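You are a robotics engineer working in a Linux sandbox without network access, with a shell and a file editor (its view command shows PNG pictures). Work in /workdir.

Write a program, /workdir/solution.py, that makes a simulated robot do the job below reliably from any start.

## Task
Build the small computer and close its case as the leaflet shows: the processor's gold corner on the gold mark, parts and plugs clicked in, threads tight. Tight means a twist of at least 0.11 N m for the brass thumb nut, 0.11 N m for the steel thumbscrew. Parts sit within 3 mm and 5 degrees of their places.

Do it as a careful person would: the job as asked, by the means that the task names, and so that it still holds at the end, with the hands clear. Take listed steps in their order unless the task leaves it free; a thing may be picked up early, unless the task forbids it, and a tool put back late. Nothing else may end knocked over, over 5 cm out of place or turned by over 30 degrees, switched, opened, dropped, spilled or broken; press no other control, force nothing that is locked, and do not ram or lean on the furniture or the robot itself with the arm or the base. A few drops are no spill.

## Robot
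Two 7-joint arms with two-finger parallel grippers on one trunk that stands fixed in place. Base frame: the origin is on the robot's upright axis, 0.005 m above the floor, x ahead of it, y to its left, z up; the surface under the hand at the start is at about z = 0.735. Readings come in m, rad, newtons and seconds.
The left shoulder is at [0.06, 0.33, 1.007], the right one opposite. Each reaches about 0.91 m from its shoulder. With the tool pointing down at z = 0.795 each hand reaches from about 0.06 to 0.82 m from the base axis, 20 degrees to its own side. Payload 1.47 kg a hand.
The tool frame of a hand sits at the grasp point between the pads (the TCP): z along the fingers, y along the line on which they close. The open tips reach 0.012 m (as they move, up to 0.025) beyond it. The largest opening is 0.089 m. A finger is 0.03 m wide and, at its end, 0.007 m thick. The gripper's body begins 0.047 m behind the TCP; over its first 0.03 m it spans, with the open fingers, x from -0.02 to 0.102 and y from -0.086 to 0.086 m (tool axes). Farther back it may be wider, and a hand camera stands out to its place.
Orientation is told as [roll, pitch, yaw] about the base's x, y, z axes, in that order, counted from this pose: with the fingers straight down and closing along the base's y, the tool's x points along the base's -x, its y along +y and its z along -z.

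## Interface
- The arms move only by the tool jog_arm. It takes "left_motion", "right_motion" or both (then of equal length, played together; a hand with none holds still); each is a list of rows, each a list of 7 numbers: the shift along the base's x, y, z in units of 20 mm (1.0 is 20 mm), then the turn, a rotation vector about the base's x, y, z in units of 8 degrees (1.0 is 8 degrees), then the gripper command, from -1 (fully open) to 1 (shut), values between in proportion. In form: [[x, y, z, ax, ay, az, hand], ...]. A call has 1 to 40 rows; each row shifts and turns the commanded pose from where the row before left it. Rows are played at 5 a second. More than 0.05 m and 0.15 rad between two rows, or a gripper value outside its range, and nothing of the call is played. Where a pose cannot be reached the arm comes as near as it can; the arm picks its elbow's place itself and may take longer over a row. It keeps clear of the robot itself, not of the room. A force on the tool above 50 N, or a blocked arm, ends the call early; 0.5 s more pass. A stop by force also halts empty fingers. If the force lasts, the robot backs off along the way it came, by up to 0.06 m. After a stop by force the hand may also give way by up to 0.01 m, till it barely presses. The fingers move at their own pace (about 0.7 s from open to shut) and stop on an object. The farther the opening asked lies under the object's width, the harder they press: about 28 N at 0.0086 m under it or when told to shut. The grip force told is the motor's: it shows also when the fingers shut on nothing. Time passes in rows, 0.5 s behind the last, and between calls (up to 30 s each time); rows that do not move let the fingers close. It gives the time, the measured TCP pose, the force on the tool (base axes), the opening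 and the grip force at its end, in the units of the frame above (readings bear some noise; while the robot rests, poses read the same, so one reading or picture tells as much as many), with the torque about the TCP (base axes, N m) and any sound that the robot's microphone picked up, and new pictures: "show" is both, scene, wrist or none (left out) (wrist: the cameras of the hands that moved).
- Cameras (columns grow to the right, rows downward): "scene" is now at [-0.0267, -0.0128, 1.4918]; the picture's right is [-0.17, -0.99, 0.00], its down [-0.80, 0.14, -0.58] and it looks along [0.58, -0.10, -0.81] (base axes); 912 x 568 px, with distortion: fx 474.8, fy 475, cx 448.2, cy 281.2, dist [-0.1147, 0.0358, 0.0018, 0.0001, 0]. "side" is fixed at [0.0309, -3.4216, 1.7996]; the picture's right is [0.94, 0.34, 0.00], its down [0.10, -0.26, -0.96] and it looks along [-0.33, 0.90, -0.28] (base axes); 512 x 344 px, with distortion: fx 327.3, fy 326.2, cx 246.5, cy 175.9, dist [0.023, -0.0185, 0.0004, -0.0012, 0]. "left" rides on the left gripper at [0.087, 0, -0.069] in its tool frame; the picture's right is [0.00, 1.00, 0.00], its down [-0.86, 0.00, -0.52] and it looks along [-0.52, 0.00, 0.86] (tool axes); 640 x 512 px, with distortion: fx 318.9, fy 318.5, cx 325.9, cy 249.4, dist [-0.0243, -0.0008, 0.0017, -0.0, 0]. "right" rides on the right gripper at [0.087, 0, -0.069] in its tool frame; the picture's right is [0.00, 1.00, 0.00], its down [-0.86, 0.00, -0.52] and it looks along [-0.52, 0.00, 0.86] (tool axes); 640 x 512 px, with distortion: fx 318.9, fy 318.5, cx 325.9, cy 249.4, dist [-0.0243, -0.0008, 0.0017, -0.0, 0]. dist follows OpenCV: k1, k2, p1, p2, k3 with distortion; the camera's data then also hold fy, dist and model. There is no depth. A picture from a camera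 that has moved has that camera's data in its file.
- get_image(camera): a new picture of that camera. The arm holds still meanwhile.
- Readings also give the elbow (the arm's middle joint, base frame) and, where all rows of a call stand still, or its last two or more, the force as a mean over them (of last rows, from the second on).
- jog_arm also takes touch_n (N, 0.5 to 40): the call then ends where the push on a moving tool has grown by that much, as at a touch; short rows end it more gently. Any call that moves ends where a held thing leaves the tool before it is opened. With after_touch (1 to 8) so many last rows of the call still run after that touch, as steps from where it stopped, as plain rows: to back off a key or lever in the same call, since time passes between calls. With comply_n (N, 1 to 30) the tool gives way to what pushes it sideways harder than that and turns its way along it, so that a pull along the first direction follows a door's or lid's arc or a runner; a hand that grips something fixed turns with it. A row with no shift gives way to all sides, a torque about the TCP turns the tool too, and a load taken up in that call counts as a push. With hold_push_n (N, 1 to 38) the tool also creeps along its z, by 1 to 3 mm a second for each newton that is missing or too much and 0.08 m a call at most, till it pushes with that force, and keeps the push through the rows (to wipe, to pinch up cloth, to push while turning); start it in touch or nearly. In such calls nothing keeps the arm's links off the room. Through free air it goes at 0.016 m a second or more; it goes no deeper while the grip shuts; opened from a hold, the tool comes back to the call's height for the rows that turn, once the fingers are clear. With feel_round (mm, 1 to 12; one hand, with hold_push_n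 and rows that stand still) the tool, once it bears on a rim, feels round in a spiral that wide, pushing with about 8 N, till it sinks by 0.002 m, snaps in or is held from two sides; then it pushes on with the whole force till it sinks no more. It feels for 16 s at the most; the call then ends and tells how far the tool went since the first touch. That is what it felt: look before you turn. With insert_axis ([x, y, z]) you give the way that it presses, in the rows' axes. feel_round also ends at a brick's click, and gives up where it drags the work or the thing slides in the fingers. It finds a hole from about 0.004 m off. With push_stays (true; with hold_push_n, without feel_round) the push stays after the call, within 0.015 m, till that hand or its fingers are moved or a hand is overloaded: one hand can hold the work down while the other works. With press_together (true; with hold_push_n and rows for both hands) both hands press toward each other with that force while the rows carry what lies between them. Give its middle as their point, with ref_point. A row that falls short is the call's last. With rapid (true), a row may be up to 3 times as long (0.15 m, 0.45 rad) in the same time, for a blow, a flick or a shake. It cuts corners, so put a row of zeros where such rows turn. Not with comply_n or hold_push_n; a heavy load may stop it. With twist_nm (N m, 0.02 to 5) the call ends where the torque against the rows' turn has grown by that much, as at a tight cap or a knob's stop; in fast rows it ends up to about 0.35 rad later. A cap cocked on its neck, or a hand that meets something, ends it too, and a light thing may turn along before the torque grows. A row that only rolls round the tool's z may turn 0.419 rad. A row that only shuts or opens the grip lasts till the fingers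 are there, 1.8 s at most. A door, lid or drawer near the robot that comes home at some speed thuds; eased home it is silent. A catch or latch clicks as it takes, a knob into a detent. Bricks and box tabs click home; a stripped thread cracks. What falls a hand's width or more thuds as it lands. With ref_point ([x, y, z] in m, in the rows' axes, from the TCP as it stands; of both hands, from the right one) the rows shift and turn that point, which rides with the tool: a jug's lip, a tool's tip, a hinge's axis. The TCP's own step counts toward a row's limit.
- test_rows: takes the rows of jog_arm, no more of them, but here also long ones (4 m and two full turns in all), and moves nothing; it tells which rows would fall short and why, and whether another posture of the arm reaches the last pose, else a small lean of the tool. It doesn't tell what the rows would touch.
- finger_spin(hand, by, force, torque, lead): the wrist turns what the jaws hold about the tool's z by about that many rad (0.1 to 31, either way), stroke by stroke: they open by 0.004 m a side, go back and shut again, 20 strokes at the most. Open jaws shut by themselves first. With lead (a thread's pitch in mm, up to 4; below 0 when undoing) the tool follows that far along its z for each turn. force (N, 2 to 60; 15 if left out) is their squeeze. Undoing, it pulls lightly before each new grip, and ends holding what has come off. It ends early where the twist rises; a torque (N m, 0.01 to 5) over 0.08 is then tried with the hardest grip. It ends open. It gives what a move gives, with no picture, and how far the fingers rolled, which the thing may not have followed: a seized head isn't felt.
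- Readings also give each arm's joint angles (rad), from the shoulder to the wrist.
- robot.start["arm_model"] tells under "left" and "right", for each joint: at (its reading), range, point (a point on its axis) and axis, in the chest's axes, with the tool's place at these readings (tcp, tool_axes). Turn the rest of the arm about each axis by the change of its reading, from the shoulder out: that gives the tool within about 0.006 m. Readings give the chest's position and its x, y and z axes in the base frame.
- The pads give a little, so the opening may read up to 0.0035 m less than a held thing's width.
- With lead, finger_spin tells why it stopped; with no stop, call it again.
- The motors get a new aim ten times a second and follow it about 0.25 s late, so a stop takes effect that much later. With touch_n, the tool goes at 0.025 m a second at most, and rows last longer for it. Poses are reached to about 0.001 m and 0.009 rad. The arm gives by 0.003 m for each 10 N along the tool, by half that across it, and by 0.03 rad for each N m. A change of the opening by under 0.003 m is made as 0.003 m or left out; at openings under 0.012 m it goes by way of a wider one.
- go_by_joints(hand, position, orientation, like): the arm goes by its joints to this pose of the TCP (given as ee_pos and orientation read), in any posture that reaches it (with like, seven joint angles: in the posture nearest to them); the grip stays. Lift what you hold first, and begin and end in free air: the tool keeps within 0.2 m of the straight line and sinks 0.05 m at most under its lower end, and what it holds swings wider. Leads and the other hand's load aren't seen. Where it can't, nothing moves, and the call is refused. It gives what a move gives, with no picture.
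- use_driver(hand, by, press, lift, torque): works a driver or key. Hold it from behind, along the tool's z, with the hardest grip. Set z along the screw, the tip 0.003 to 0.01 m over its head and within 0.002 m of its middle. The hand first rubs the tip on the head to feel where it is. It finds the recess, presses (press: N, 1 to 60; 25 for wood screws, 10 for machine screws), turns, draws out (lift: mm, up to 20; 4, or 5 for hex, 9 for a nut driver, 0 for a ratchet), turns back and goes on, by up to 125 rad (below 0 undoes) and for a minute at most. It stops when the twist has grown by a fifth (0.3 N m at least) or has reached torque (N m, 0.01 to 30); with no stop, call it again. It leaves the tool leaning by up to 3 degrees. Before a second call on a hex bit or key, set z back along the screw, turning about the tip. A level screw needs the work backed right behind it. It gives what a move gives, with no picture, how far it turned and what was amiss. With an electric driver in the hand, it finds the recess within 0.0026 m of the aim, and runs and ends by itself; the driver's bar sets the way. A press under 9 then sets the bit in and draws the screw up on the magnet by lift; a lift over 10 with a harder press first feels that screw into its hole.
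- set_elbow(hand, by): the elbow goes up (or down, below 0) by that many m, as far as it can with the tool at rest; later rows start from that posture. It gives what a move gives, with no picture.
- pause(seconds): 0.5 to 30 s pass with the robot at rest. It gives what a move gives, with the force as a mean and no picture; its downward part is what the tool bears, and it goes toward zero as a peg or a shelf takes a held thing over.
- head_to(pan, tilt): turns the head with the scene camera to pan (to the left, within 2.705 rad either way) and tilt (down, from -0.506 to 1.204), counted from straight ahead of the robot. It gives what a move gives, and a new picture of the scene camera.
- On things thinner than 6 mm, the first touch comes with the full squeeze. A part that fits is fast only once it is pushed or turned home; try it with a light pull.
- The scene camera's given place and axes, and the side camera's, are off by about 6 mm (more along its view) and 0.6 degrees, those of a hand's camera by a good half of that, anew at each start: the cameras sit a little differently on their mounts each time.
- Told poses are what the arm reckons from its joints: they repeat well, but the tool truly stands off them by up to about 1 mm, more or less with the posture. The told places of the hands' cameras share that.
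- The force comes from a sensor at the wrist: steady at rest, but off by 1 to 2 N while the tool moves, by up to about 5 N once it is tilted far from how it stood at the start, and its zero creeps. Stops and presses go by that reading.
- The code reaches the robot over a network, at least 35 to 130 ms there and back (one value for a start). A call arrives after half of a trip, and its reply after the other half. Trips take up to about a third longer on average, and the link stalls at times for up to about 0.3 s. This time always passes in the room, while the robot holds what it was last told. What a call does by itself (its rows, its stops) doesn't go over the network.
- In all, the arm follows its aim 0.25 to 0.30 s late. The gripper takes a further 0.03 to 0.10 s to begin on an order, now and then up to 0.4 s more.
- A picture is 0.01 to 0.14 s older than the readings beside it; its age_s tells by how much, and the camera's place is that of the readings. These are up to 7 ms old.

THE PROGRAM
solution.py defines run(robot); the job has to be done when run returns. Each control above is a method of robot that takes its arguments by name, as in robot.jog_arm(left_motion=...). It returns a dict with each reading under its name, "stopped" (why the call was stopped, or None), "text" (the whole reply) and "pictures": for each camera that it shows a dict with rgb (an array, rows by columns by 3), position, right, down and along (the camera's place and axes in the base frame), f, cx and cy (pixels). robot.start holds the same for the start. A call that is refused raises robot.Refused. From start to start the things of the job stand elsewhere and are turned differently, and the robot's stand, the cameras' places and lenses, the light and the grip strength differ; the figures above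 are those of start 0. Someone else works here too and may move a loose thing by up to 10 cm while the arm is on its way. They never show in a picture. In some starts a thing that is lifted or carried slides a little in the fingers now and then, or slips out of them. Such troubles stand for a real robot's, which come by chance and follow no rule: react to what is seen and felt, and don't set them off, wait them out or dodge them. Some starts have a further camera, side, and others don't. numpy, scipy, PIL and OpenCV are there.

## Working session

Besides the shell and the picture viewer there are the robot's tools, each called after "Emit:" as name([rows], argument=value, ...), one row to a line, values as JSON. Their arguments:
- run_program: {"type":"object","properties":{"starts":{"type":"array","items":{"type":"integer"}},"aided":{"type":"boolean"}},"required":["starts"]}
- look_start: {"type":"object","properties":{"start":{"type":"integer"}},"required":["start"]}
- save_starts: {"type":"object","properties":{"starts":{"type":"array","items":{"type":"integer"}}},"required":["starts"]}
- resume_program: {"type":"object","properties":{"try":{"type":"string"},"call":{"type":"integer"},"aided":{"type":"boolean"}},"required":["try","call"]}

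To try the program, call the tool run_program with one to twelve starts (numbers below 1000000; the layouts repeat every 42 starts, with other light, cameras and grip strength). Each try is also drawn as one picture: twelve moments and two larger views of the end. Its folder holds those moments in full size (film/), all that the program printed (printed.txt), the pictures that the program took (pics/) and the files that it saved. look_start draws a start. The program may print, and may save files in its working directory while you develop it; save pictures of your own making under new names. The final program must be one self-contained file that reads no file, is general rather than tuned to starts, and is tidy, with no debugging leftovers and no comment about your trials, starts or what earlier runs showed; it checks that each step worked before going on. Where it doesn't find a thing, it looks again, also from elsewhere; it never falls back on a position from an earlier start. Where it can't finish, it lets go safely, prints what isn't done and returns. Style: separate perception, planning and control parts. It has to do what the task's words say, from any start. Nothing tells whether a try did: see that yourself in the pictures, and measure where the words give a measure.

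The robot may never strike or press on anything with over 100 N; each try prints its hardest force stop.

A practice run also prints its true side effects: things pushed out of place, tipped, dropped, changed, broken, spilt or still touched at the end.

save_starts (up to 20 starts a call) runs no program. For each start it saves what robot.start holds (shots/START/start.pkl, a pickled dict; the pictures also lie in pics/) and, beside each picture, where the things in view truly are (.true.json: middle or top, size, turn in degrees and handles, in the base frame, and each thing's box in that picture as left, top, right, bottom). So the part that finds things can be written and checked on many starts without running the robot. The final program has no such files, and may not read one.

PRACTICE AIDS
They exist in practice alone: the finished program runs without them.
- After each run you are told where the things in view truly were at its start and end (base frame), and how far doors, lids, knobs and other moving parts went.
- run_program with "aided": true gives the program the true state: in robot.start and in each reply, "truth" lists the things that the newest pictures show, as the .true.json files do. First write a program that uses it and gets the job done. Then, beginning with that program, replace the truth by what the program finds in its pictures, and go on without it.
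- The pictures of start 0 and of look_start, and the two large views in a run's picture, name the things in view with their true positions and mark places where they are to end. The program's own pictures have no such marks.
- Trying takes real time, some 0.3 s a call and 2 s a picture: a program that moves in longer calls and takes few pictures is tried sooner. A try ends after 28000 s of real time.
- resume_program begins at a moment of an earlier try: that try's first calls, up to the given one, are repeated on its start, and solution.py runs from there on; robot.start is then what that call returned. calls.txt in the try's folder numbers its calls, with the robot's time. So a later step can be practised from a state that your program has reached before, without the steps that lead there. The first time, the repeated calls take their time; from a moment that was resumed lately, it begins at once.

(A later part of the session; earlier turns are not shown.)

```bash
cd /workdir; cat src/s_skills.py
```

```text
ATTEMPTS = 16
LEEWAY = 1.8 * MM  # how well the height of a held part is known
TIGHT = 0.16       # N m
LEAD_PULL = 8      # N, the most that a plug may pull on its lead
LEAST_STROKES, MOST_STROKES, STROKE_ANGLES = 6, 60, np.linspace(0, STROKE, 15)
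CASE_GRIP, CASE_DRAW = pinch((-112, -25, 19), -Z, X, 2)[0], 0.037
BOARD_TOUCH = pinch((-78, 35, BOARD_TOP), -Z, Y, 0)[0]
CELL_ROLLS = [20 * DEG] * 22  # the round cell clicks in only one way up
WIDE_STATIONS = (-0.15, -0.5), (0.15, -0.17), (0.15, 0.17), (-0.15, 0.5)  # camera places, as shares of its height
CLOSE_STATIONS = (-0.1, -0.2), (-0.1, 0.2), (0.2, 0)


@dataclass
class Overview:
    """A hand's views of the bench from when a part still lay at a pose."""
    part: Part = None
    T: np.ndarray = None
    hand: Hand = None
    views: list = ()
    lifted: bool = False


class Builder:
    """The skills of the two hands. Each one checks its result and raises Failed if that is amiss."""

    def __init__(self, robot):
        readings = dict(robot.start)
        self.hands = [Hand(robot, side, readings) for side in ("left", "right")]
        self.scene = Scene(parts_in_order())
        self.planner = Planner(self.scene, self.hands)
        self.search_distances = itertools.cycle((0.38, 0.3, 0.5))
        self.overview, self.case_drawn = Overview(), False

    def look(self, hand):
        return hand.look(self.planner.partner(hand))

    def look_at_case(self, *hands):
        """A view by each hand, with the arms' errors taken out by the look of the case."""
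        for hand in hands:
            hand.correct(inverse(hand.error))
        views = [self.look(hand) for hand in hands]
        for hand, view, change in zip(hands, views, self.scene.anchor(views)):
            hand.correct(change)
            view.correct(change)
        return views

    def rise(self, hand):
        """Lifts a hand until it is clear of everything."""
        if hand.at_lead and not hand.part:
            self.withdraw(hand)
        clear = self.planner.way_up(hand)
        if gap(clear, hand.aim)[0] > 0:
            hand.glide(clear, rest=0)

    def go(self, hand, *poses):
        """Brings a hand to the first pose from above, in a posture that suits the later ones too."""
        self.rise(hand)
        if not self.planner.partner(hand).part:
            self.park(self.planner.partner(hand))
        route = self.planner.route(hand, poses)
        if not route:
            self.park(hand)
            route = self.planner.route(hand, poses)
        if not route:
            self.planner.failures.append((hand, poses[:2][-1]))
            raise Failed(f"the {hand.side} arm has no free way")
        hand.swing(*route)
        if gap(hand.aim, poses[0])[0] > 0.003:
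            hand.glide(poses[0], **({"touch_n": 8} if hand.part else {}))

    def carry(self, hand, goal, then):
        """Takes the held part to a goal, from where the tool will go on through other poses."""
        self.park(self.planner.partner(hand))
        way = self.planner.carrying(hand.part, hand.part.T, goal)
        if not way:
            return self.go(hand, goal @ hand.grip.T, *then)
        hand.glide(*(T @ hand.grip.T for T in way), pace=0.08, **({} if hand.part.meeting is None else {"touch_n": LEAD_PULL}))

    def is_parked(self, hand):
        return gap(hand.T, self.planner.parking(hand))[0] < 0.03

    def park(self, hand):
        if not self.is_parked(hand):
            self.rise(hand)
            hand.swing(*self.planner.route(hand, [self.planner.parking(hand)]) or ())

    def prepare_to_view(self, hand):
        self.park(self.planner.partner(hand))
        self.rise(hand)
        hand.set_opening(0)

    def view_from(self, hand, target, sights):
        """A view from the first of some sights that the hand gets to, in a list that is empty if it gets to none."""
        self.rise(hand)
        route = self.planner.route_to_see(hand, target, sights)
        hand.swing(*route)
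        return [self.look(hand)] if route else []

    def view_from_above(self, hand, target, distance):
        sights = [(bearing(180, tilt), distance + further, [bearing(side)])
                  for further in (0, 0.06) for tilt in (0, 15, 30) for side in (0, -50, 50)]
        return self.view_from(hand, target, sights)

    def view_bench(self, hand, distance=0.45):
        """Views of the hand's half of the bench."""
        self.prepare_to_view(hand)
        inner, outer = (0.1, 0.4) if hand.side == "left" else (-0.16, -0.42)
        return [view for x, y in ((-0.17, outer), (0.14, outer), (0.19, inner), (-0.17, inner))
                for view in self.view_from_above(hand, apply(self.scene.case.T, (x, y, 0)), distance)]

    def view_case(self, hand):
        """Views of the case from all sides."""
        yaw, side, views = yaw_of(self.scene.case.T) / DEG, 1 if hand.side == "left" else -1, []
        for azimuth, tilt, toward in ((180, 30, 60), (90, 30, 0), (0, 15, 0), (-90, 15, -90), (150, 30, -135)):
            sights = [(bearing(yaw + side * azimuth, tilt * share), distance, [bearing(yaw + side * toward * share)])
                      for share in (1, 0.6) for distance in (0.27, 0.31, 0.35, 0.39)]
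            views += self.view_from(hand, apply(self.scene.case.T, (0, 0.02, 0.02)), sights)
        return views

    def view_under_hood(self, hand):
        """Views into the open side of the hood, while that stands on the bench."""
        T = self.scene.hood.T
        sights = [(bearing(yaw_of(T) / DEG, tilt), distance, [-Z, T[:3, 1], -T[:3, 1]]) for tilt in (55, 40) for distance in (0.32, 0.42)]
        return [view for y in (-0.09, 0.09) if not self.scene.hood.seated for view in self.view_from(hand, apply(T, (0.05, y, 0)), sights)]

    def view_touching(self, hand):
        """A view of the case while the finger tips touch its board: it ties the camera to the fingers."""
        T = self.scene.case.T @ BOARD_TOUCH.T
        self.go(hand, backward(T, 0.012), T)
        touched = hand.touch(-Z * 0.02, 2.5, 0.006)
        view = self.look(hand)
        view.touch = apply(hand.T, Z * tip_reach(0)) if touched else None
        return view

    def survey(self):
        """Finds the case, calibrates both cameras on it and finds everything else."""
        left, scene = self.hands[0], self.scene
        self.park(self.hands[1])
        left.set_opening(0)
        if not any(scene.find_case(self.view_from_above(left, np.array((x, y, BENCH_HEIGHT)), 0.45))
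                   for x, y in ((0.52, 0.05), (0.6, -0.05), (0.42, 0), (0.55, 0.15))):
            raise Failed("the case was not found")
        views = [view for hand in self.hands for view in self.view_bench(hand) + self.view_case(hand)]
        if not scene.calibrate(views, (7, 7, 8), (0.3, 0.3, 2)):
            raise Failed("the cameras could not be calibrated")
        if not scene.find_fixtures(views):
            views += [view for hand in self.hands for view in self.view_bench(hand, 0.55)]
            if not scene.find_fixtures(views):
                raise Failed("the hood or a holder was not found")
        scene.calibrate(views + [self.view_touching(hand) for hand in self.hands[::-1]], 1.5, 0.2)
        for part in sorted(scene.parts, key=lambda part: -np.prod(part.bounds.half)):
            if part.T is None:
                scene.find(part, views)
            elif part.shape is PROCESSOR:
                scene.orient(part, views)

    def view_round(self, point, height, stations=CLOSE_STATIONS, hand=None):
        """Views from stations above and round a place on the bench, by the nearer hand unless one is named."""
        hand = hand or self.hands[int(point[1] < 0)]
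        self.prepare_to_view(hand)
        return [view for place in point[:2] + height * np.array(stations)
                for view in self.view_from_above(hand, np.r_[place, self.scene.level], height)]

    def take_overview(self, hand, part):
        """Looks at the bench before a part is first lifted, so that the part can be traced if it falls."""
        last = self.overview
        if part is self.scene.hood:
            self.overview = Overview()
        elif last.part is not part or not last.lifted and np.any(np.greater(gap(last.T, part.T), (0.006, 0.2))):
            views = self.view_round((part.centre + self.scene.case.centre) / 2, 0.45, WIDE_STATIONS, hand)
            self.overview = Overview(part, part.T, hand, views)

    def find_in(self, part, views, trace=None):
        """Finds a part in some views, after a closer look if they leave a doubt; tells whether it was found."""
        merit = self.scene.find(part, views, trace)
        if LEAST_MERIT < merit < SURE_MERIT:
            merit = self.scene.find(part, views + self.view_round(part.centre, 0.24 + part.size), trace)
        return merit > LEAST_MERIT

    def track_down(self, part):
        """Looks for a part where the bench has changed since the overview; tells whether it was found."""
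        hand, pairs = self.overview.hand, []
        self.prepare_to_view(hand)
        for earlier in self.overview.views:
            route = self.planner.reach(hand).route(hand.joints, earlier.joints, hand.trail)
            if route:
                hand.swing(*route)
                pairs.append((self.look(hand), earlier))
        trace = Trace(part, self.overview.T, pairs, self.scene.bench.placed, self.scene.scenery(part))
        views = [view for view, _ in pairs] + [view for spot in trace.spots for view in self.view_round(spot, 0.28 + part.size)]
        note_trace(self, part, pairs, views)  #DEV
        return self.find_in(part, views, trace)

    def search(self, part, views=()):
        """Looks for a part that is not where it was thought to be: by its trace, round that place, then all over the bench."""
        part.home, part.origin = part.home or part.origin, None
        scene, views = self.scene, list(views)
        if self.overview.part is part and self.overview.lifted and self.track_down(part):
            return
        if part.T is not None:
            views += self.view_round(part.centre, 0.33 + part.size)
            if part is scene.hood and not part.home and scene.find_near(part, [flat_pose(*part.T[:2, 3], scene.level, yaw_of(part.T))], 90, views):
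                part.astray = False
                return
            if scene.find(part, views) > SURE_MERIT:
                return
        distance = next(self.search_distances)
        views += [view for hand in self.hands for view in self.view_bench(hand, distance) + self.view_under_hood(hand)]
        part.astray = not self.find_in(part, views)
        if part.astray:
            part.misses.clear()
            raise Failed(f"the {part.name} was not found")

    def confirm_neighbours(self, part):
        """Looks whether the loose parts beside a part lie where they were seen; those that do not are forgotten."""
        near = [other for other in self.scene.loose_parts() if other is not part and other.placed.distance(part.centre) < part.size + 0.03]
        views = near and self.view_round(part.centre, 0.28 + part.size)
        for other in near:
            if self.scene.follow_resting(other, views) < 0.35 or other.placed.clearance(part.placed) < -0.004:
                other.T = None
        return all(other.T is not None for other in near)

    def back_off(self, hand, part, reason):
        """Gives up a grasp, and notes that it failed."""
        self.planner.failures.append((hand, hand.aim))
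        part.misses.append(part.T)
        part.astray = True
        hand.jog([backward(hand.aim, APPROACH)], touch_n=7)
        raise Failed(reason)

    def grasp(self, stance, part):
        """Goes in along the fingers, shuts them and checks that they hold the part. If not, it may lie a little deeper."""
        hand, excess = stance.hand, 0.0036 if part.shape is PROCESSOR else 0.002  # its board stands out round its lid
        hand.glide(stance.tool(part.T, 0.035), rest=0)
        hand.at_lead = part.meeting is not None
        for deeper in (0, 0.002):
            T = stance.tool(part.T, -deeper)
            if hand.touch((T - hand.aim)[:3, 3], 6, 0.02) and gap(hand.T, T)[0] > 0.003 + deeper:
                self.back_off(hand, part, "the fingers met something")
            hand.set_opening(0)
            if max(-0.004, MM - stance.grip.width) < hand.width - stance.grip.width < excess:
                break
            if hand.width < MM:
                hand.jog([backward(hand.aim, 0.003)])
            hand.set_opening(stance.opening)
        else:
            self.back_off(hand, part, "the fingers missed it")
        centred = twist_between(T, hand.T) * (1, 0, 1, 0, 1, 0)
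        hand.part, hand.grip, hand.fumbles = part, Grip(twisted(stance.grip.T, centred), stance.grip.width), 0
        part.origin, part.home = part.home, None

    def lift(self, hand, height):
        """Lifts the held part with a light pull. If it does not come, it is on its thread already or else it is let go."""
        part, low = hand.part, hand.aim
        part.engaged = False
        if hand.jog([shift(z=height) @ low], touch_n=14)["stopped"]:
            hand.jog([low], pace=0.03)
            part.engaged = part.pitch and self.scene.is_in_place(part, 0.008, 0.4)
            if not part.engaged:
                hand.let_go(min(hand.width + 0.008, WIDEST))
                self.back_off(hand, part, f"the {part.name} is caught")

    def pick(self, part, plan):
        """Picks a part up after a close look, in the stance that `plan` gives; tells that stance."""
        views = []
        for least_support, leeway in ((0.44, 0.004), (0.4, 0.004), (0, 0.006), (0, 0.012)):
            if part.T is None or part.astray:
                self.search(part, views)
            stance, planned = plan(), part.T
            if stance is None:
                part.astray = True
                part.misses.append(part.T)
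                if not part.home and part is not self.scene.hood and self.confirm_neighbours(part):
                    self.drag(part)
                self.planner.graze = min(self.planner.graze + 0.5 * MM, 2 * MM)
                raise Failed(f"the fingers have no room to take the {part.name}")
            hand, T = stance.hand, stance.tool(part.T)
            log("  pick", hand.side, [*part.grips, *part.spare_grips, stance.grip].index(stance.grip), "cost %.2f width %.1f open %.1f" % (stance.cost, stance.grip.width * 1e3, stance.opening * 1e3), pp(T))  #DEV
            self.take_overview(hand, part)
            self.rise(hand)
            hand.set_opening(stance.opening)
            self.go(hand, backward(T, APPROACH), T, *stance.later)
            views = [self.look(hand)]
            part.astray = self.scene.follow_resting(part, views) <= least_support * (not part.home)
            if not part.astray:
                self.scene.orient(part, views)
            if not part.astray and np.all(np.less(gap(planned, part.T), (leeway, 0.15))):
                self.grasp(stance, part)
< truncated lines 289-375 >
...mkeys(planner.costs_to_seat(screw), 0)
            self.set_aside(self.pick(screw, lambda: planner.picking(screw, any_grip)).hand)

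    def make_room(self, part):
        """Clears the way to a part. Before the hood goes on, that is tried for the screws."""
        if part is not self.scene.hood:
            self.locate(self.scene.hood)
            self.locate(part)
            self.move_hood_from(part)
        elif part.attempts < 0.7 * ATTEMPTS:
            for screw in self.scene.parts[-2:]:
                self.locate(screw)
                self.move_from_case(screw)

    def see_held(self, hand, views):
        """Finds how the part sits in the fingers, if the views show that; the cell mirrors its surroundings and cannot be told there."""
        if hand.part.shape is not CELL:
            self.scene.follow_held(hand.part, views, hand.T @ shift(z=0.015))
        self.scene.orient(hand.part, views)
        hand.grip = Grip(inverse(hand.part.T) @ hand.T, hand.grip.width)

    def hand_over(self, giver, costs):
        """Passes the held part to the other hand, or sets it aside if that cannot take it."""
        part, taker = giver.part, self.planner.partner(giver)
        self.see_held(giver, [self.look(giver)])
        takings = sorted(self.planner.takings(part, giver, giver.grip, costs), key=lambda taking: taking.cost)[:6]
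        meetings = [(*self.planner.meeting(giver, taking), taking) for taking in takings]
        meeting, cost, taking = min(meetings, key=lambda option: option[1] + option[2].cost, default=(None, np.inf, None))
        if not np.isfinite(cost):
            self.set_aside(giver)
            return self.planner.failures.append((giver, giver.aim))
        log("  hand over", (*part.grips, *part.spare_grips).index(taking.grip), "cost %.2f + %.2f" % (taking.cost, cost), pp(meeting @ giver.grip.T), pp(taking.tool(meeting)))  #DEV
        self.carry(giver, meeting, [meeting @ giver.grip.backed(APPROACH)])
        self.rise(taker)
        taker.set_opening(taking.opening)
        later = self.planner.carrying(part, part.T, self.scene.case.T @ part.seat)
        self.go(taker, taking.tool(part.T, 0.035) @ shift(z=-0.075), *map(taking.tool, [part.T, *later]))
        taker.glide(taking.tool(part.T, 0.035))
        self.see_held(giver, [self.look(giver)])
        if part.shape is not CELL:
            view = self.look(taker)
            self.scene.follow(part, [view], (1.2, 1.2, 0.5), 0.7, facing(unit(part.centre - view.eye), Z, part.centre), (3, 3, 2, 1, 1, 1))
        if gap(meeting, part.T)[1] > 20 * DEG:
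            raise Failed(f"the {part.name} is held otherwise than it seemed")
        if part.shape is PROCESSOR:  # with nothing firm behind it, the finger tips would ride over its low edge
            taking.grip = Grip(taking.grip.backed(-0.002), taking.grip.width)
        self.grasp(taking, part)
        giver.let_go(min(giver.grip.width + GIVING_SLACK, WIDEST))
        giver.jog([backward(giver.aim, 2 * APPROACH)])
        giver.at_lead = False
        if part.shape is PROCESSOR:
            self.see_held(taker, [self.look(taker)])

    def line_up(self, hand, place):
        """Brings the held part close over its place in the case, as both cameras see it."""
        part, watcher = hand.part, self.planner.partner(hand)
        self.rise(watcher)
        watcher.set_opening(0)
        watcher.swing(*self.planner.route_to_watch(hand))
        log("  watch", "NOWATCH" * int(self.is_parked(watcher)))  #DEV
        for _ in range(3):
            self.see_held(hand, self.look_at_case(hand, watcher))
            error = twist_between(self.scene.case.T @ place, part.T)
            log("  over seat", tw(self.scene.case.T @ place, part.T))  #DEV
            if gap(self.scene.case.T @ place, part.T)[1] > 15 * DEG:
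                raise Failed(f"the {part.name} is held otherwise than it seemed")
            if np.hypot(*error[:2]) < 0.003 and np.linalg.norm(error[3:5]) < 3 * DEG:
                break
            hand.glide(shift(z=part.depth + HOVER) @ self.scene.case.T @ place @ hand.grip.T, touch_n=9)
        hand.glide(shift(z=part.depth + 0.002) @ self.scene.case.T @ place @ hand.grip.T, pace=0.02, rest=2)

    def lower(self, hand, seat, zero):
        """Lowers the held part until it rests in its seat. Where it sticks it is wiggled ever wider; past the rim it is also pushed."""
        part, home = hand.part, seat @ hand.grip.T
        rim, floor = home[2, 3] + part.depth - LEEWAY, home[2, 3] + part.rest + part.drop + LEEWAY
        lowest, free = np.inf, True
        for radius in np.array((0, 0.6, 1.2, 1.8, 2.6)) * MM:
            if radius:
                hand.wiggle(shift(z=(hand.T - home)[2, 3]) @ home, radius)
                free, lowest = hand.T[2, 3] < lowest - 0.8 * MM, min(lowest, hand.T[2, 3])
                log("  wiggled %.1f" % (radius * 1e3), tw(seat, part.T), hand._reading("moment"))  #DEV
                hand.ease()
            if free and lowest > floor:
                hand.touch(Z * ((home - hand.T)[2, 3] - 0.003), 3, 0.006 + part.depth / 20)
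                lowest = min(lowest, hand.T[2, 3])
                log("  down?", tw(seat, part.T))  #DEV
            if part.clicks and lowest < rim + MM * bool(radius):
                lowest = min(lowest, self.press(hand, zero, home[2, 3] - 0.002, 22))
            if hand.clicked or lowest < floor and (radius > MM or lowest < rim and part.meeting is None and part.shape is not SCREW):
                return
        hand.glide(shift(z=part.depth + HOVER) @ home, pace=0.03)
        raise Failed(f"the {part.name} did not go into its seat")

    def press(self, hand, zero, floor, most):
        """Presses down, harder step by step, until there is a click or the tool has sunk to a height; tells how low it got."""
        force = 7
        while force <= most and not hand.clicked and hand.T[2, 3] > floor:
            before = hand.T[2, 3]
            hand.bear_down(force, zero)
            log("    pressed", force, hand.force - zero, hand._reading("moment"), "sank %.1f" % ((before - hand.T[2, 3]) * 1e3), "over floor %.1f" % ((hand.T[2, 3] - floor) * 1e3), hand.clicked)  #DEV
            force += 5 * (hand.T[2, 3] > before - 1.2 * MM)
        lowest = hand.T[2, 3]
        hand.ease()
        return lowest

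    def roll(self, hand, seat, angle):
        """Turns the cell by an angle in its holder."""
        middle = seat @ shift(*hand.part.middle)
        upright = min((seat @ grip.T for grip in hand.part.grips[2:]), key=lambda T: gap(T, hand.T)[1])
        back, forth = (middle @ turn(X * side * angle / 2) @ inverse(middle) @ upright for side in (-1, 1))
        hand.set_opening(0.012)
        hand.glide(back, rest=0)
        if not hand.clicked:
            hand.set_opening(0)
            hand.glide(shift(z=0.004) @ back, shift(z=0.004) @ forth)

    def click_in(self, hand, seat, zero):
        """Presses the held part home and tells whether it clicked. If not, it must rest squarely and be fit for a press on its top."""
        part = hand.part
        for angle in itertools.takewhile(lambda _: not hand.clicked, [0] + CELL_ROLLS * (part.shape is CELL)):
            if angle:
                self.roll(hand, seat, angle)
            self.press(hand, zero, hand.T[2, 3] - 0.006, part.most)
        if not hand.clicked:
            part.T = resting = shift(z=part.rest) @ seat
            self.see_held(hand, [self.look(each) for each in self.hands])
            if not part.presses or np.any(np.greater(gap(resting, part.T), (0.0025, 3.5 * DEG))):
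                hand.touch(Z * part.depth, 5, 0.01)
                hand.ease()
                if not hand.clicked:
                    raise Failed(f"the {part.name} did not click in")
        return hand.clicked

    def withdraw(self, hand):
        """Lifts the opened fingers off a part. A plug's lead may hang on them, so they first slide out from under it."""
        if not hand.at_lead:
            return hand.glide(shift(z=0.04) @ hand.aim, pace=0.05)
        low, hand.at_lead = hand.aim, False
        for x, y in ((-20, 0), (-35, 0), (-35, -6), (10, 0), (-45, 0)):
            hand.jog([shift(*self.scene.case.T[:3, :3] @ (x, y, 3) * MM) @ low], touch_n=7)
            if not hand.touch(Z * 0.09, 4, 0.025):
                return
            hand.jog([shift(z=low[2, 3] - hand.aim[2, 3]) @ hand.aim], touch_n=7)
        raise Stuck("the lead is caught on the fingers")

    def press_home(self, part):
        """Clicks in a part that rests in its seat, with the finger tips on its top; tells whether it clicked."""
        stance = self.planner.pressing(part)
        if stance is None:
            return False
        hand, T = stance.hand, stance.tool(self.scene.case.T @ part.seat)
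        self.rise(hand)
        hand.set_opening(stance.grip.width)
        self.go(hand, shift(z=0.012) @ T, T)
        zero, hand.clicked = hand.force, False
        hand.touch(-Z * 0.015, 3, 0.01)
        log("  top at", tw(T, hand.T))  #DEV
        if (hand.T - T)[2, 3] < part.rest + 2 * LEEWAY:
            self.press(hand, zero, hand.T[2, 3] - 0.007, part.most)
        hand.glide(shift(z=0.03) @ hand.aim, pace=0.05)
        return hand.clicked

    def start_thread(self, hand):
        """Turns the held part onto its thread, and tries with a light pull whether that holds it."""
        hand.jog([hand.loaded(hand.part.T @ turn(-Z * angle) @ hand.grip.T, 3 * Z) for angle in STROKE_ANGLES])
        hand.ease()
        low = hand.aim
        if not hand.touch(Z * 0.008, 4, 0.01):
            raise Failed(f"the {hand.part.name} did not take its thread")
        hand.jog([low], pace=0.03)

    def screw_down(self, hand, seat):
        """Starts the thread, then turns stroke by stroke with a new grip on its axis; tells whether it ran down and ended tight."""
        part = hand.part
        self.park(self.planner.partner(hand))
        self.start_thread(hand)
        log("  started", tw(seat, part.T))  #DEV
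        axes = [facing(seat[:3, 2], side * hand.T[:3, 0], seat[:3, 3]) for side in (1, -1)]
        axis, grip = min(itertools.product(axes, part.grips), key=lambda pair: gap(pair[0] @ pair[1].T, hand.T)[1] + 0.01 * pair[1].cost)
        arc, stops = [axis @ turn(Z * angle) @ grip.T for angle in STROKE_ANGLES], []
        log("  centre by", tw(hand.T, arc[0]))  #DEV
        while len(stops) < MOST_STROKES and stops[-2:] != [True, True]:
            hand.set_opening(grip.width + 0.008)
            hand.glide(*(T for T in arc if gap(T, arc[-1])[1] < gap(hand.T, arc[-1])[1]), rest=0)
            hand.set_opening(0)
            m0 = hand._reading("moment")  #DEV
            stops.append(hand.jog(arc[-2::-1], rest=0, twist_nm=TIGHT)["short"])
            log("  stroke", len(stops), stops[-1], "turned %.2f" % gap(hand.T, arc[-1])[1], "F", hand.force, "M", m0, hand._reading("moment") - m0)  #DEV
        hand.let_go(grip.width + 0.008)
        return LEAST_STROKES * (not part.engaged) < len(stops) < MOST_STROKES

    def check_seat(self, part, place):
        """Whether a part that was let go is seen to lie in its place."""
        views = self.look_at_case(*(hand for hand in self.hands if not self.is_parked(hand)))
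        part.T = self.scene.case.T @ place
        support = self.scene.follow(part, views, 1, 1)
        if part.shape is PROCESSOR:
            self.scene.orient(part, views)
        log("  RESULT", part.name, tw(self.scene.case.T @ place, part.T))  #DEV
        return support > 0.4 and self.scene.is_in_place(part)

    def put_in(self, stance):
        """Sets the held part into its seat, fastens it there and checks that."""
        hand, part, case = stance.hand, stance.hand.part, self.scene.case
        place = part.seat @ stance.twin
        log("  seat", "cost %.2f open %.1f" % (stance.cost, stance.opening * 1e3), pp(case.T @ place @ hand.grip.T))  #DEV
        if not part.engaged:
            self.carry(hand, case.T @ shift(-part.standoff, 0, part.depth + HOVER) @ place, [stance.tool(case.T @ part.seat), *stance.later])
            self.line_up(hand, place)
        seat, zero, hand.clicked, part.origin = case.T @ place, hand.force, False, ("case", shift(z=part.rest / 2) @ place)
        if not part.engaged:
            self.lower(hand, seat, zero)
        log("  FELT", part.name, tw(seat, part.T))  #DEV
        part.seated = self.screw_down(hand, seat) if part.pitch else part.clicks and self.click_in(hand, seat, zero)
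        hand.let_go(min(stance.opening, hand.grip.width + 0.012))
        self.withdraw(hand)
        in_place = self.check_seat(part, place)
        if not part.rest:
            part.seated = in_place
        elif part.clicks and not hand.clicked:
            part.seated = False
            part.seated = self.press_home(part)
        if not part.seated:
            part.astray = True
            self.scene.orient(part, [], doubted=self.scene.is_in_place(part, 0.005))
            raise Failed(f"the {part.name} is not fast in its seat")
        self.park(self.planner.partner(hand))

    def take_stock(self, part):
        """Makes sure of what the hands hold after a failure, and of where a part is."""
        for hand in self.hands:
            if hand.part:
                hand.fumbles += 1
                hand.set_opening(0)
                self.lift(hand, 0.01)
            if hand.part and (hand.part is not part or hand.fumbles > (2 if self.planner.is_free(part) else ATTEMPTS)):
                self.set_aside(hand)
        if any(hand.part for hand in self.hands):
            part.astray = False
        elif not part.seated and (part.T is None or part.astray):
            self.search(part)
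            part.seated = not part.rest and self.scene.is_in_place(part)

    def bring_in(self, part):
        """Takes a part to its seat, from where it lies or from the hand that has it."""
        if not any(hand.part for hand in self.hands):
            self.make_room(part)
        costs = self.planner.costs_to_seat(part)
        for _ in range(5):
            hand = next((hand for hand in self.hands if hand.part), None) or self.pick(part, lambda: self.planner.picking(part, costs)).hand
            stance = self.planner.seating(part, hand, hand.grip)
            if stance:
                return self.put_in(stance)
            self.hand_over(hand, costs)
        raise Failed(f"no grip was found that can seat the {part.name}")

    def install(self, part):
        part.attempts += 1
        self.take_stock(part)
        if not part.seated:
            self.bring_in(part)
        part.home, part.astray = ("case", self.scene.nearest_place(part)), False
        self.scene.move(self.scene.case, self.scene.case.T)
        self.planner.failures.clear()

    def stand_clear(self):
        """Lays down whatever is still held and takes both hands away."""
        for hand in self.hands:
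            if hand.part:
                self.set_aside(hand)
        for hand in self.hands:
            self.park(hand)
```

```bash
cd /workdir; sed -n 286,378p src/s_skills.py
```

```text
                self.scene.orient(part, views)
            if not part.astray and np.all(np.less(gap(planned, part.T), (leeway, 0.15))):
                self.grasp(stance, part)
                self.overview.lifted, self.planner.graze = True, 0.0
                self.lift(hand, 0.01 if stance.later else 0.03)
                return stance
        raise Failed(f"it could not be told where the {part.name} lies")

    def lay_down(self, hand):
        """Lowers the held part until it touches, and lets it go."""
        hand.touch(-Z * 0.25, 2.5, 0.008)
        hand.let_go(min(hand.grip.width + 0.014, WIDEST))
        hand.jog([backward(hand.aim, APPROACH)], touch_n=7)

    def set_aside(self, hand):
        """Lays the held part down in a free place on the bench, a plug in its berth, or else where it is."""
        part, planner, case = hand.part, self.planner, self.scene.case.T
        if planner.is_free(part):
            self.rise(hand)
            T = planner.free_place(hand)
            if T is not None:
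                self.go(hand, shift(z=0.015) @ T @ hand.grip.T, T @ hand.grip.T)
        elif part.meeting is not None:
            way = planner.carrying(part, part.T, case @ part.meeting) if gap(part.T, case @ part.berth)[0] > 0.03 else []
            way += [shift(z=0.008) @ case @ part.berth] * planner.can_lay(hand, case @ part.berth)
            hand.jog([T @ hand.grip.T for T in way], touch_n=LEAD_PULL)
        log("  set aside", pp(hand.T))  #DEV
        self.lay_down(hand)
        part.astray, part.origin = True, None

    def drag(self, part):
        """Drags a loose part toward the open, with the finger tips pressed lightly on its top."""
        stance = self.planner.dragging(part)
        if stance:
            hand, T = stance.hand, stance.tool(part.T)
            step = (stance.later[0] - T)[:3, 3]
            log("  nudge", hand.side, pp(T), step * 1e3)  #DEV
            self.rise(hand)
            hand.set_opening(0)
            self.go(hand, backward(T, 0.02), T, *stance.later)
            zero = hand.force
            if hand.touch(T[:3, 2] * 0.026, 2.5, 0.01):
                hand.bear_down(4, zero)
                hand.touch(step, 12, 0.02)
                part.T = shift(*step) @ part.T
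            hand.jog([backward(hand.aim, APPROACH)], touch_n=7)

    def draw_case(self):
        """Slides the case a little toward the robot, by its front wall."""
        hand, case = self.hands[1], self.scene.case
        T, self.case_drawn, self.overview = case.T @ CASE_GRIP.T, True, Overview()
        log("  draw case")  #DEV
        self.rise(hand)
        hand.set_opening(0.014)
        self.go(hand, backward(T, 0.035), T)
        self.look_at_case(hand)
        if not hand.touch((T - hand.aim)[:3, 3], 6, 0.02):
            hand.set_opening(0)
            hand.jog([case.T @ shift(x=-CASE_DRAW) @ CASE_GRIP.T], pace=0.02)
            hand.ease()
            self.scene.move(case, case.T @ shift(x=(hand.T - T)[:3, 3] @ case.T[:3, 0]))
            hand.set_opening(0.014)
        hand.glide(backward(hand.aim, APPROACH))
        self.scene.follow(case, self.view_case(hand), (2, 2, 0), (0, 0, 0.7))

    def locate(self, part):
        """Makes sure of where a part lies, and draws the case off it if it is caught behind that."""
        hood = self.scene.hood
        if part.T is None or part.astray:
            self.search(part)
        if self.scene.is_behind_case(part) and not (self.case_drawn or hood.seated):
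            if self.planner.picking_cost(part, hood.T) > DESPERATE_COST:
                self.draw_case()

    def move_hood_from(self, part):
        """Moves the hood if it stands over a part or too close to it."""
        planner, hood = self.planner, self.scene.hood
        if not hood.seated and HOOD_BULK.at(hood.T).distance(part.centre) < 0.12:
            cost = planner.picking_cost(part, hood.T)
            if cost > (DESPERATE_COST if part.home else CRAMPED_COST - 1) and cost > planner.picking_cost(part, shift(y=-1) @ hood.T) + 1:
                stance = self.pick(hood, lambda: planner.hood_removal(part))
                stance.hand.glide(*stance.later, pace=0.08)
                self.lay_down(stance.hand)

    def move_from_case(self, screw):
        """Sets a screw aside if it would be hard to get at beside the closed case."""
        planner, hood = self.planner, self.scene.hood
        now, later = (planner.picking_cost(screw, T) for T in (hood.T, self.scene.case.T @ hood.seat))
        if later > SET_ASIDE_COST + 1 and now <= later + 1 or later > max(CRAMPED_COST, now + 1):
            any_grip = dict.fromkeys(planner.costs_to_seat(screw), 0)
            self.set_aside(self.pick(screw, lambda: planner.picking(screw, any_grip)).hand)

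    def make_room(self, part):
```

```bash
cd /workdir; cat src/f_scene.py
```

```text
BENCH_HEIGHT = 0.738
BENCH_BY_CASE = shift_mm(-242, 645)
LEAST_MERIT, SURE_MERIT = 0.25, 0.42


class Scene:
    """Where the things are, as far as the pictures have shown."""

    def __init__(self, parts):
        self.case, self.bench, self.leaflet, self.tray = (Thing(*named) for named in (
            ("case", CASE), ("bench", BENCH), ("leaflet", LEAFLET), ("tray", TRAY)))
        self.card_rack, self.disk_rack = Thing("card holder", CARD_RACK), Thing("disk holder", DISK_RACK)
        self.parts, self.hood = parts, next(part for part in parts if part.shape is HOOD)
        self.things = [self.case, self.bench, self.leaflet, self.tray, self.card_rack, self.disk_rack, *parts]

    @property
    def level(self):
        return self.case.T[2, 3]

    def scenery(self, *without):
        return Shape.join([FLOOR] + [thing.placed for thing in self.things if thing.T is not None and thing not in without])

    def held_by(self, thing):
        return [part for part in self.parts if part.home and part.home[0] == thing.name]

    def holder_of(self, part):
        return next((thing for thing in self.things if part in self.held_by(thing)), None)

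    def loose_parts(self):
        return [part for part in self.parts if part.T is not None and not part.home and part is not self.hood]

    def is_behind_case(self, part):
        x, y, _ = apply(inverse(self.case.T) @ part.T, part.middle)
        return x > 0.118 and abs(y) < 0.2

    def nearest_place(self, part):
        """Of the poses in the case that seat a part, the one nearest to how it stands."""
        return min((part.seat @ twin for twin in part.twins), key=lambda place: gap(self.case.T @ place, part.T)[1])

    def is_in_place(self, part, distance=0.002, angle=3 * DEG):
        return np.all(np.less(gap(self.case.T @ self.nearest_place(part), part.T), (distance + part.size / 100, angle)))

    def laden(self, thing):
        """The shape of a thing with the parts that it holds, and the scenery round them."""
        held = self.held_by(thing)
        return Shape.join([thing.shape, *(part.shape.at(part.home[1]) for part in held)]), self.scenery(thing, *held)

    def move(self, thing, T):
        """Gives a thing a new pose, or none; the parts that it holds go with it."""
        thing.T = T
        for part in self.held_by(thing):
            part.T = None if T is None else T @ part.home[1]

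    def obstacles(self, *without):
        """Coarse boxes for the arms to keep off; until the case is found, room for any layout."""
        if self.case.T is None:
            walls = [WALLS[:1].at(flat_pose(x, 0.5, 0.7, yaw * DEG)) for x, yaw in ((0.1, 16), (0.65, -16))]
            return Shape.join([TRUNK, *walls, Shape.of(box((150, 2000), 3000, (0, 900), GREY), box((720, 2000), 3000, (0, 1010), GREY))])
        boxes = [TRUNK, WALLS.at(self.bench.T), CASE_BULK.at(self.case.T)]
        if self.hood.T is None or self.disk_rack.T is None:
            boxes.append(BENCH.at(self.bench.T @ shift(z=0.16)))
        return Shape.join(boxes + [thing.bulk.at(thing.T) for thing in self.things[1:] if thing.T is not None and thing not in without
                                   and (thing.T[2, 3] < self.level + 0.06 or thing is self.hood)])

    def finger_obstacles(self, part, graze):
        """All that the fingers must keep off when they handle a part, less the depth by which they may graze it."""
        shape = Shape.join([self.scenery(part, self.bench), Shape.join([BENCH, WALLS]).at(self.bench.T @ shift_mm(z=-1))])
        shape.half -= graze
        return shape

    def find_case(self, views):
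        """Finds the case roughly; the bench and the leaflet get a first place beside it."""
        ground = Shape.of(box(9000, 9000, (700, 725), BENCH_BLUE))
        T = sweep(CASE, shift(0.57, 0, BENCH_HEIGHT), 0.22, 30, views, ground)[1]
        fit = fit_shape(CASE, T, freedom(T, (7, 7, 9), (0.3, 0.3, 2)), clearest_views(views, CASE.at(T), ground, 1), ground, 5, 2)
        log("find_case", round(fit.support, 2), fit.count, pp(fit.T))  #DEV
        if fit.support > 0.4 and fit.count > 500:
            self.case.T = flat_pose(*fit.T[:3, 3], yaw_of(fit.T))
            self.bench.T, self.leaflet.T = self.case.T @ BENCH_BY_CASE, self.case.T @ shift(0.18, 0.33)
        return self.case.T is not None

    def calibrate(self, views, shifts, turns):
        """Fits the case in each view, then solves for its pose and for the errors of the cameras' mounts."""
        mounts = list({id(view.mount): view.mount for view in views}.values())
        ground = FLOOR.at(shift(z=self.level))
        ground.colour = BENCH.colour
        fits = [fit_shape(CASE, self.case.T, freedom(self.case.T, shifts, turns), [view], ground, 5, 2) for view in views]
        usable = [(view, fit) for view, fit in zip(views, fits) if fit.count > 300 and fit.support > 0.4]
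        arm_error = np.diag(np.repeat((0.35 * MM, 0.04 * DEG), 3) ** 2)
        weights = [np.linalg.cholesky(np.linalg.inv(9 * fit.covariance + arm_error)).T for _, fit in usable]

        def residuals(unknown):
            case, errors = twisted(self.case.T, unknown[:6]), unknown[6:].reshape(-1, 6)
            mount_of = {id(mount): twisted(np.eye(4), error) for mount, error in zip(mounts, errors)}
            apart = [case[2, :2] / (0.03 * DEG), (errors / np.repeat((8 * MM, 0.5 * DEG), 3)).ravel()]
            for (view, fit), weight in zip(usable, weights):
                seen = view.told @ mount_of[id(view.mount)] @ inverse(view.T) @ fit.T
                apart.append(weight @ twist_between(case, seen))
                if view.touch is not None:
                    apart.append((apply(inverse(seen), view.touch)[2:] - BOARD_TOP * MM) / (0.1 * MM))
            return np.concatenate(apart)

        solution = least_squares(residuals, np.zeros(6 + 6 * len(mounts)), loss="soft_l1", x_scale=MM)
        log("calibrate", len(usable), np.array([f.support for f in fits]), "touch", np.array([apply(inverse(f.T), v.touch)[2] * 1e3 - 16 for v, f in usable if v.touch is not None]), "rms", np.sqrt(np.mean(solution.fun ** 2)).round(2), solution.x * 1e3)  #DEV
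        change = twisted(self.case.T, solution.x[:6]) @ inverse(self.case.T)
        for thing in self.things:
            thing.T = None if thing.T is None else change @ thing.T
        for mount, error in zip(mounts, solution.x[6:].reshape(-1, 6)):
            mount[:] = twisted(np.eye(4), error)
        return all(sum(view.mount is mount for view, _ in usable) >= 4 for mount in mounts)

    def fit(self, thing, guess, free, views, tries=1, trace=None):
        shape, scenery = self.laden(thing)
        views = clearest_views(views, shape.at(guess), scenery)
        fit = fit_shape(shape, guess, free, views, scenery, min(1.6 + 35 * thing.size, 6), tries)
        fit.colour = colour_agreement(shape.at(fit.T), views, scenery)
        fit.presence = trace.presence(fit.T) if trace else 0
        buried = scenery.distance(apply(fit.T, thing.middle)) < -MM
        fit.doubts = sum(gap(T, fit.T)[0] < 0.006 for T in thing.misses) + 5 * buried + 3 * self.lacks_support(thing, fit.T)
        return fit

    def anchor(self, views):
        """For each view, the correction that puts the case in its place: the arm's error. Follows the case if it has slid."""
        def fit_each():
            shape = Shape.join([CASE, HOOD.at(self.hood.home[1])]) if self.hood.seated else CASE
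            scenery = self.scenery(self.case, self.hood.seated and self.hood)
            fits = [fit_shape(shape, self.case.T, freedom(self.case.T, 1.3, 0.18), [view], scenery, 5) for view in views]
            log("    anchor", *("%.2f %d %s" % (fit.support, fit.count, tw(self.case.T, fit.T)) for fit in fits))  #DEV
            return fits, max(fits, key=lambda fit: fit.count)

        fits, widest = fit_each()
        if widest.count > 150 and widest.support < 0.4:
            found = self.search(self.case, [self.case.T], 0.11, 30, views)
            if found.support > widest.support + 0.08:
                self.move(self.case, flat_pose(*found.T[:2, 3], self.level, yaw_of(found.T)))
                fits, widest = fit_each()
        good = [fit.count > 80 and fit.support > 0.3 for fit in fits]
        drift = sum(twist_between(self.case.T, fit.T) * usable for fit, usable in zip(fits, good)) / 4
        self.move(self.case, twisted(self.case.T, drift * (1, 1, 0, 0, 0, 1)))
        return [self.case.T @ inverse(fit.T) if usable else np.eye(4) for fit, usable in zip(fits, good)]

    def follow(self, thing, views, shifts, turns, frame=None, further=4):
        """Fits a thing near where it is thought to be, or further off if it is not there; tells its support, or 0 if it is not seen."""
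        frame = shift(*apply(thing.T, thing.middle)) if frame is None else frame
        free = freedom(thing.T, shifts, turns, frame)
        near, far = self.fit(thing, thing.T, free, views), self.fit(thing, thing.T, (free.T * further).T, views, 3)
        fit = max(near, far, key=lambda fit: fit.support * np.sqrt(max(near.count, far.count))
                  - 0.17 * np.linalg.norm(twist_between(thing.T, fit.T) @ np.linalg.pinv(free)))
        log("    follow", thing.name, "near %.2f far %.2f c %.2f n %d" % (near.support, far.support, fit.colour, fit.count), "moved", tw(frame, fit.T @ inverse(thing.T) @ frame))  #DEV
        note_fit(self, thing, fit, views)  #DEV
        seen = (fit.support - 0.18) * np.sqrt(fit.count) > 1.2 and (fit.colour > 0.1 or fit.support > 0.45)
        if seen:
            self.move(thing, fit.T)
        return fit.support * seen

    def follow_held(self, part, views, pads):
        """Fits a part between the pads of a hand. If two views do not show it there, it may have swung far round between them."""
        support = self.follow(part, views, (1, 0.4, 1), (0.5, 2, 0.5), pads)
        if support < 0.3 and len(views) > 1:
            swung = (pads @ turn(Y * angle * DEG) @ inverse(pads) @ part.T for angle in (-50, -30, -10, 10, 30, 50))
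            best = max((self.fit(part, T, freedom(T, (3, 0.5, 3), (0.5, 6, 0.5), pads), views, 3) for T in swung), key=lambda fit: fit.support)
            log("    swung %.2f" % best.support, tw(pads, best.T @ inverse(part.T) @ pads))  #DEV
            if best.support > 0.42:
                part.T = best.T

    def is_perched(self, thing, T):
        """Whether a loose thing would lie on or lean against something other than the bench."""
        return thing.shape.at(T).corners()[:, 2].min() > self.level + 0.003 or thing.slant(T, thing.rests) > 10 * DEG

    def lacks_support(self, thing, T):
        """Whether a part with no lead to hang on would be perched where there is nothing to bear it."""
        return (thing in self.parts and thing.meeting is None and self.is_perched(thing, T)
                and thing.shape.at(T).clearance(self.scenery(thing, self.bench), 0.005) > 0.004)

    def follow_resting(self, part, views):
        """Fits a part that rests on something, after the holder that it stands in; tells its support."""
        holder = self.holder_of(part)
        if holder not in (None, self.case) and not self.follow(holder, views, (1, 1, 0), (0, 0, 0.4)):
            return 0
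        height, tilt = (0.7, 0.8) if not holder and self.is_perched(part, part.T) else (0.3, 0.1)
        return self.follow(part, views, (1.5, 1.5, height), (tilt, tilt, 0.05 / part.size), further=(4, 4, 1, 1, 1, 4))

    def settle(self, part, views):
        """Lets a loose part tilt or rise, if that fits the views clearly better."""
        frame = shift(*apply(part.T, part.middle))
        level, free = (self.fit(part, part.T, freedom(part.T, *play, frame), views, 3)
                       for play in (((2, 2, 0.1), (0, 0, 3)), (2, (4, 4, 3))))
        log("    settle", part.name, "%.2f %.2f" % (level.support, free.support), tw(part.T, level.T), tw(part.T, free.T))  #DEV
        part.T = free.T if free.support > level.support + 0.08 else level.T

    def orient(self, part, views, doubted=False):
        """Adds what the views show of a part's markings to the evidence on its way round, and takes the likeliest way."""
        if part.shape in MARKINGS:
            markings, scenery = MARKINGS[part.shape], self.scenery(part)
            views = clearest_views(views, part.placed, scenery, 12 if part.shape is FAN else 4)
            scores = [sum(markings.likeness(part.T @ way, view, scenery) for view in views) for way in markings.ways]
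            part.evidence = np.add(part.evidence, scores) - doubted * markings.doubt * np.eye(len(scores))[0]
            log("    orient", part.name, np.array(scores), part.evidence)  #DEV
            best = markings.ways[part.evidence.argmax()]
            part.home, part.origin = (place and (place[0], place[1] @ best) for place in (part.home, part.origin))
            self.relocate(part, part.T @ best)

    @staticmethod
    def relocate(part, T):
        """Gives a part a pose that may count its ways round otherwise. The evidence on them holds on if it has hardly moved."""
        kept = 0
        if part.shape in MARKINGS and part.T is not None:
            ways = MARKINGS[part.shape].ways
            gaps = np.array([[gap(T @ new, part.T @ old) for old in ways] for new in ways])
            order = gaps[..., 1].argmin(1)
            kept = np.broadcast_to(part.evidence, len(ways))[order] * np.all(gaps[0, order[0]] < (0.015, 0.4))
        part.T, part.evidence = T, kept

    def search(self, thing, guesses, reach, leeway, views, trace=None):
        """The best fit of a thing that rests near one of the guesses."""
        shape, scenery = self.laden(thing)
        found = sorted((sweep(shape, T, reach, leeway, views, scenery, trace) for T in guesses), key=lambda hit: -hit[0])
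        log("  swept", [((apply(T, thing.middle)[:2] * 1e3).astype(int).tolist(), round(s, 2)) for s, T in found[:4]])  #DEV
        fits, play = [Fit(None)], 1.2 + 8 * thing.size
        for score, T in found[:8 if trace else 3 + len(found) // 12]:
            if score > 0.6 * found[0][0]:
                height, tilt = (4, 7) if self.is_perched(thing, T) else (0.1, 0)
                free = freedom(T, (play, play, height), (tilt, tilt, 1.5 + 0.1 / thing.size), shift(*apply(T, thing.middle)))
                fits += [self.fit(thing, T @ way, free, views, 1, trace) for way in turns(1 + (thing is self.hood))]
        fits.sort(key=lambda fit: -fit.merit)
        log("search", thing.name, *("(%.2f s%.2f c%.2f p%.2f n%d %s)" % (f.merit, f.support, f.colour, f.presence, f.count, (apply(f.T, thing.middle) * 1e3).round()) for f in fits[:3] if f.T is not None))  #DEV
        return fits[0]

    def find_near(self, thing, guesses, leeway, views):
        """Finds a large thing within some 14 cm of a guess, by a finer search if need be; tells whether it was found."""
        fit = self.search(thing, guesses, 0.14, leeway, views)
        if fit.support < 0.35:
            tiles = [shift(x, y) @ T for T in guesses for x, y in itertools.product((-0.085, 0, 0.085), repeat=2)]
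            fit = max(fit, self.search(thing, tiles, 0.045, leeway, views), key=lambda fit: fit.support)
        if fit.support > 0.22:
            self.move(thing, fit.T)
        return fit.support > 0.22

    def find_fixtures(self, views):
        """Finds the bench, the leaflet, the hood and the holders, with the parts that stand in them."""
        self.move(self.case, self.case.T)
        self.bench.T, self.leaflet.T = self.case.T @ BENCH_BY_CASE, None
        self.bench.T = fit_shape(BENCH, self.bench.T, freedom(self.bench.T, (8, 8, 0), (0, 0, 0.3), self.case.T), views,
                                 Shape.join([self.scenery(self.bench), TRUNK]), 12).T
        return all([self.find_near(thing, [self.case.T @ shift(x, y) for x in xs], leeway, views) for thing, xs, y, leeway in (
            (self.hood, (-0.08, 0.04, 0.16), -0.43, 90), (self.leaflet, (0.22,), 0.33, 15), (self.tray, (-0.17,), 0.11, 15),
            (self.disk_rack, (-0.1,), 0.42, 60), (self.card_rack, (0.08,), 0.37, 45))])

    def bench_spots(self, part, views):
        """The places on the bench that have a part's colours."""
        hiding = Shape.join([TRUNK, self.scenery(part, self.bench)[1:]])
        height = part.shape.at(part.rests[0]).centre[:, 2].max()
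        grid = apply(self.bench.T, np.dstack(np.broadcast_arrays(*np.ogrid[0:0.6:0.003, -1.24:-0.01:0.003], height)))
        return colour_spots(part.shape, np.median(part.bounds.half), grid, views, hiding, 10 if part.pitch else 6) - height * Z

    def fit_at_home(self, part, views, trace):
        """The fit of a part in its holder, which is looked for first."""
        holder = self.holder_of(part)
        if not holder or holder is not self.case and not self.find_near(holder, [holder.T], 90, views):
            return Fit(None)
        T = holder.T @ part.home[1]
        fit = self.fit(part, T, freedom(T, 1.5, 1.5), views, 2, trace)
        log("  at home", part.name, "s%.2f c%.2f p%.2f n%d" % (fit.support, fit.colour, fit.presence, fit.count), tw(T, fit.T))  #DEV
        fit.support += -0.1 if holder is self.case else 0.1
        return fit

    def find(self, part, views, trace=None):
        """Finds a part in its holder, where its trace is, or else lying or leaning on the bench; tells the merit of the best fit."""
        def enter(fit, merit):
            ranked.append((merit, fit))
            ranked.sort(key=lambda entry: -entry[0])

        def weigh(guesses, odds=1.0):
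            fit = self.search(part, guesses, 0.008 if trace else 0.8 * min(part.size, 0.025), 180, views, trace)
            enter(fit, odds * fit.merit)

        ranked, at_home = [], self.fit_at_home(part, views, trace)
        enter(at_home, 1.1 * at_home.merit + 0.04)
        for T in part.misses[-1:]:
            unmoved = self.fit(part, T, freedom(T, 2, 3), views, 3, trace)
            enter(unmoved, 0.8 * unmoved.merit)
        if trace:
            weigh(trace.flat_poses())
            weigh(trace.tipped_poses(), 0.88)
        else:
            places = self.bench_spots(part, views)
            for count, rest in enumerate(part.rests):
                if count < 2 or ranked[0][0] < SURE_MERIT + 0.08:
                    weigh([shift(*place) @ rest for place in places])
            for _, fit in ranked[:3]:
                if fit.merit > 0.6 * LEAST_MERIT and ranked[0][0] < SURE_MERIT:
                    foot = shift(*apply(fit.T, part.middle)[:2], part.shape.at(fit.T).corners()[:, 2].min())
                    weigh([foot @ T for T in part.leanings()], 0.88)
        best = ranked[0][1]
        if best.merit > LEAST_MERIT:
            if best is at_home:
                part.T = best.T
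            else:
                self.relocate(part, best.T)
                part.home = None
                self.settle(part, views)
            part.astray = best.merit < SURE_MERIT
            self.orient(part, views)
        return best.merit
```

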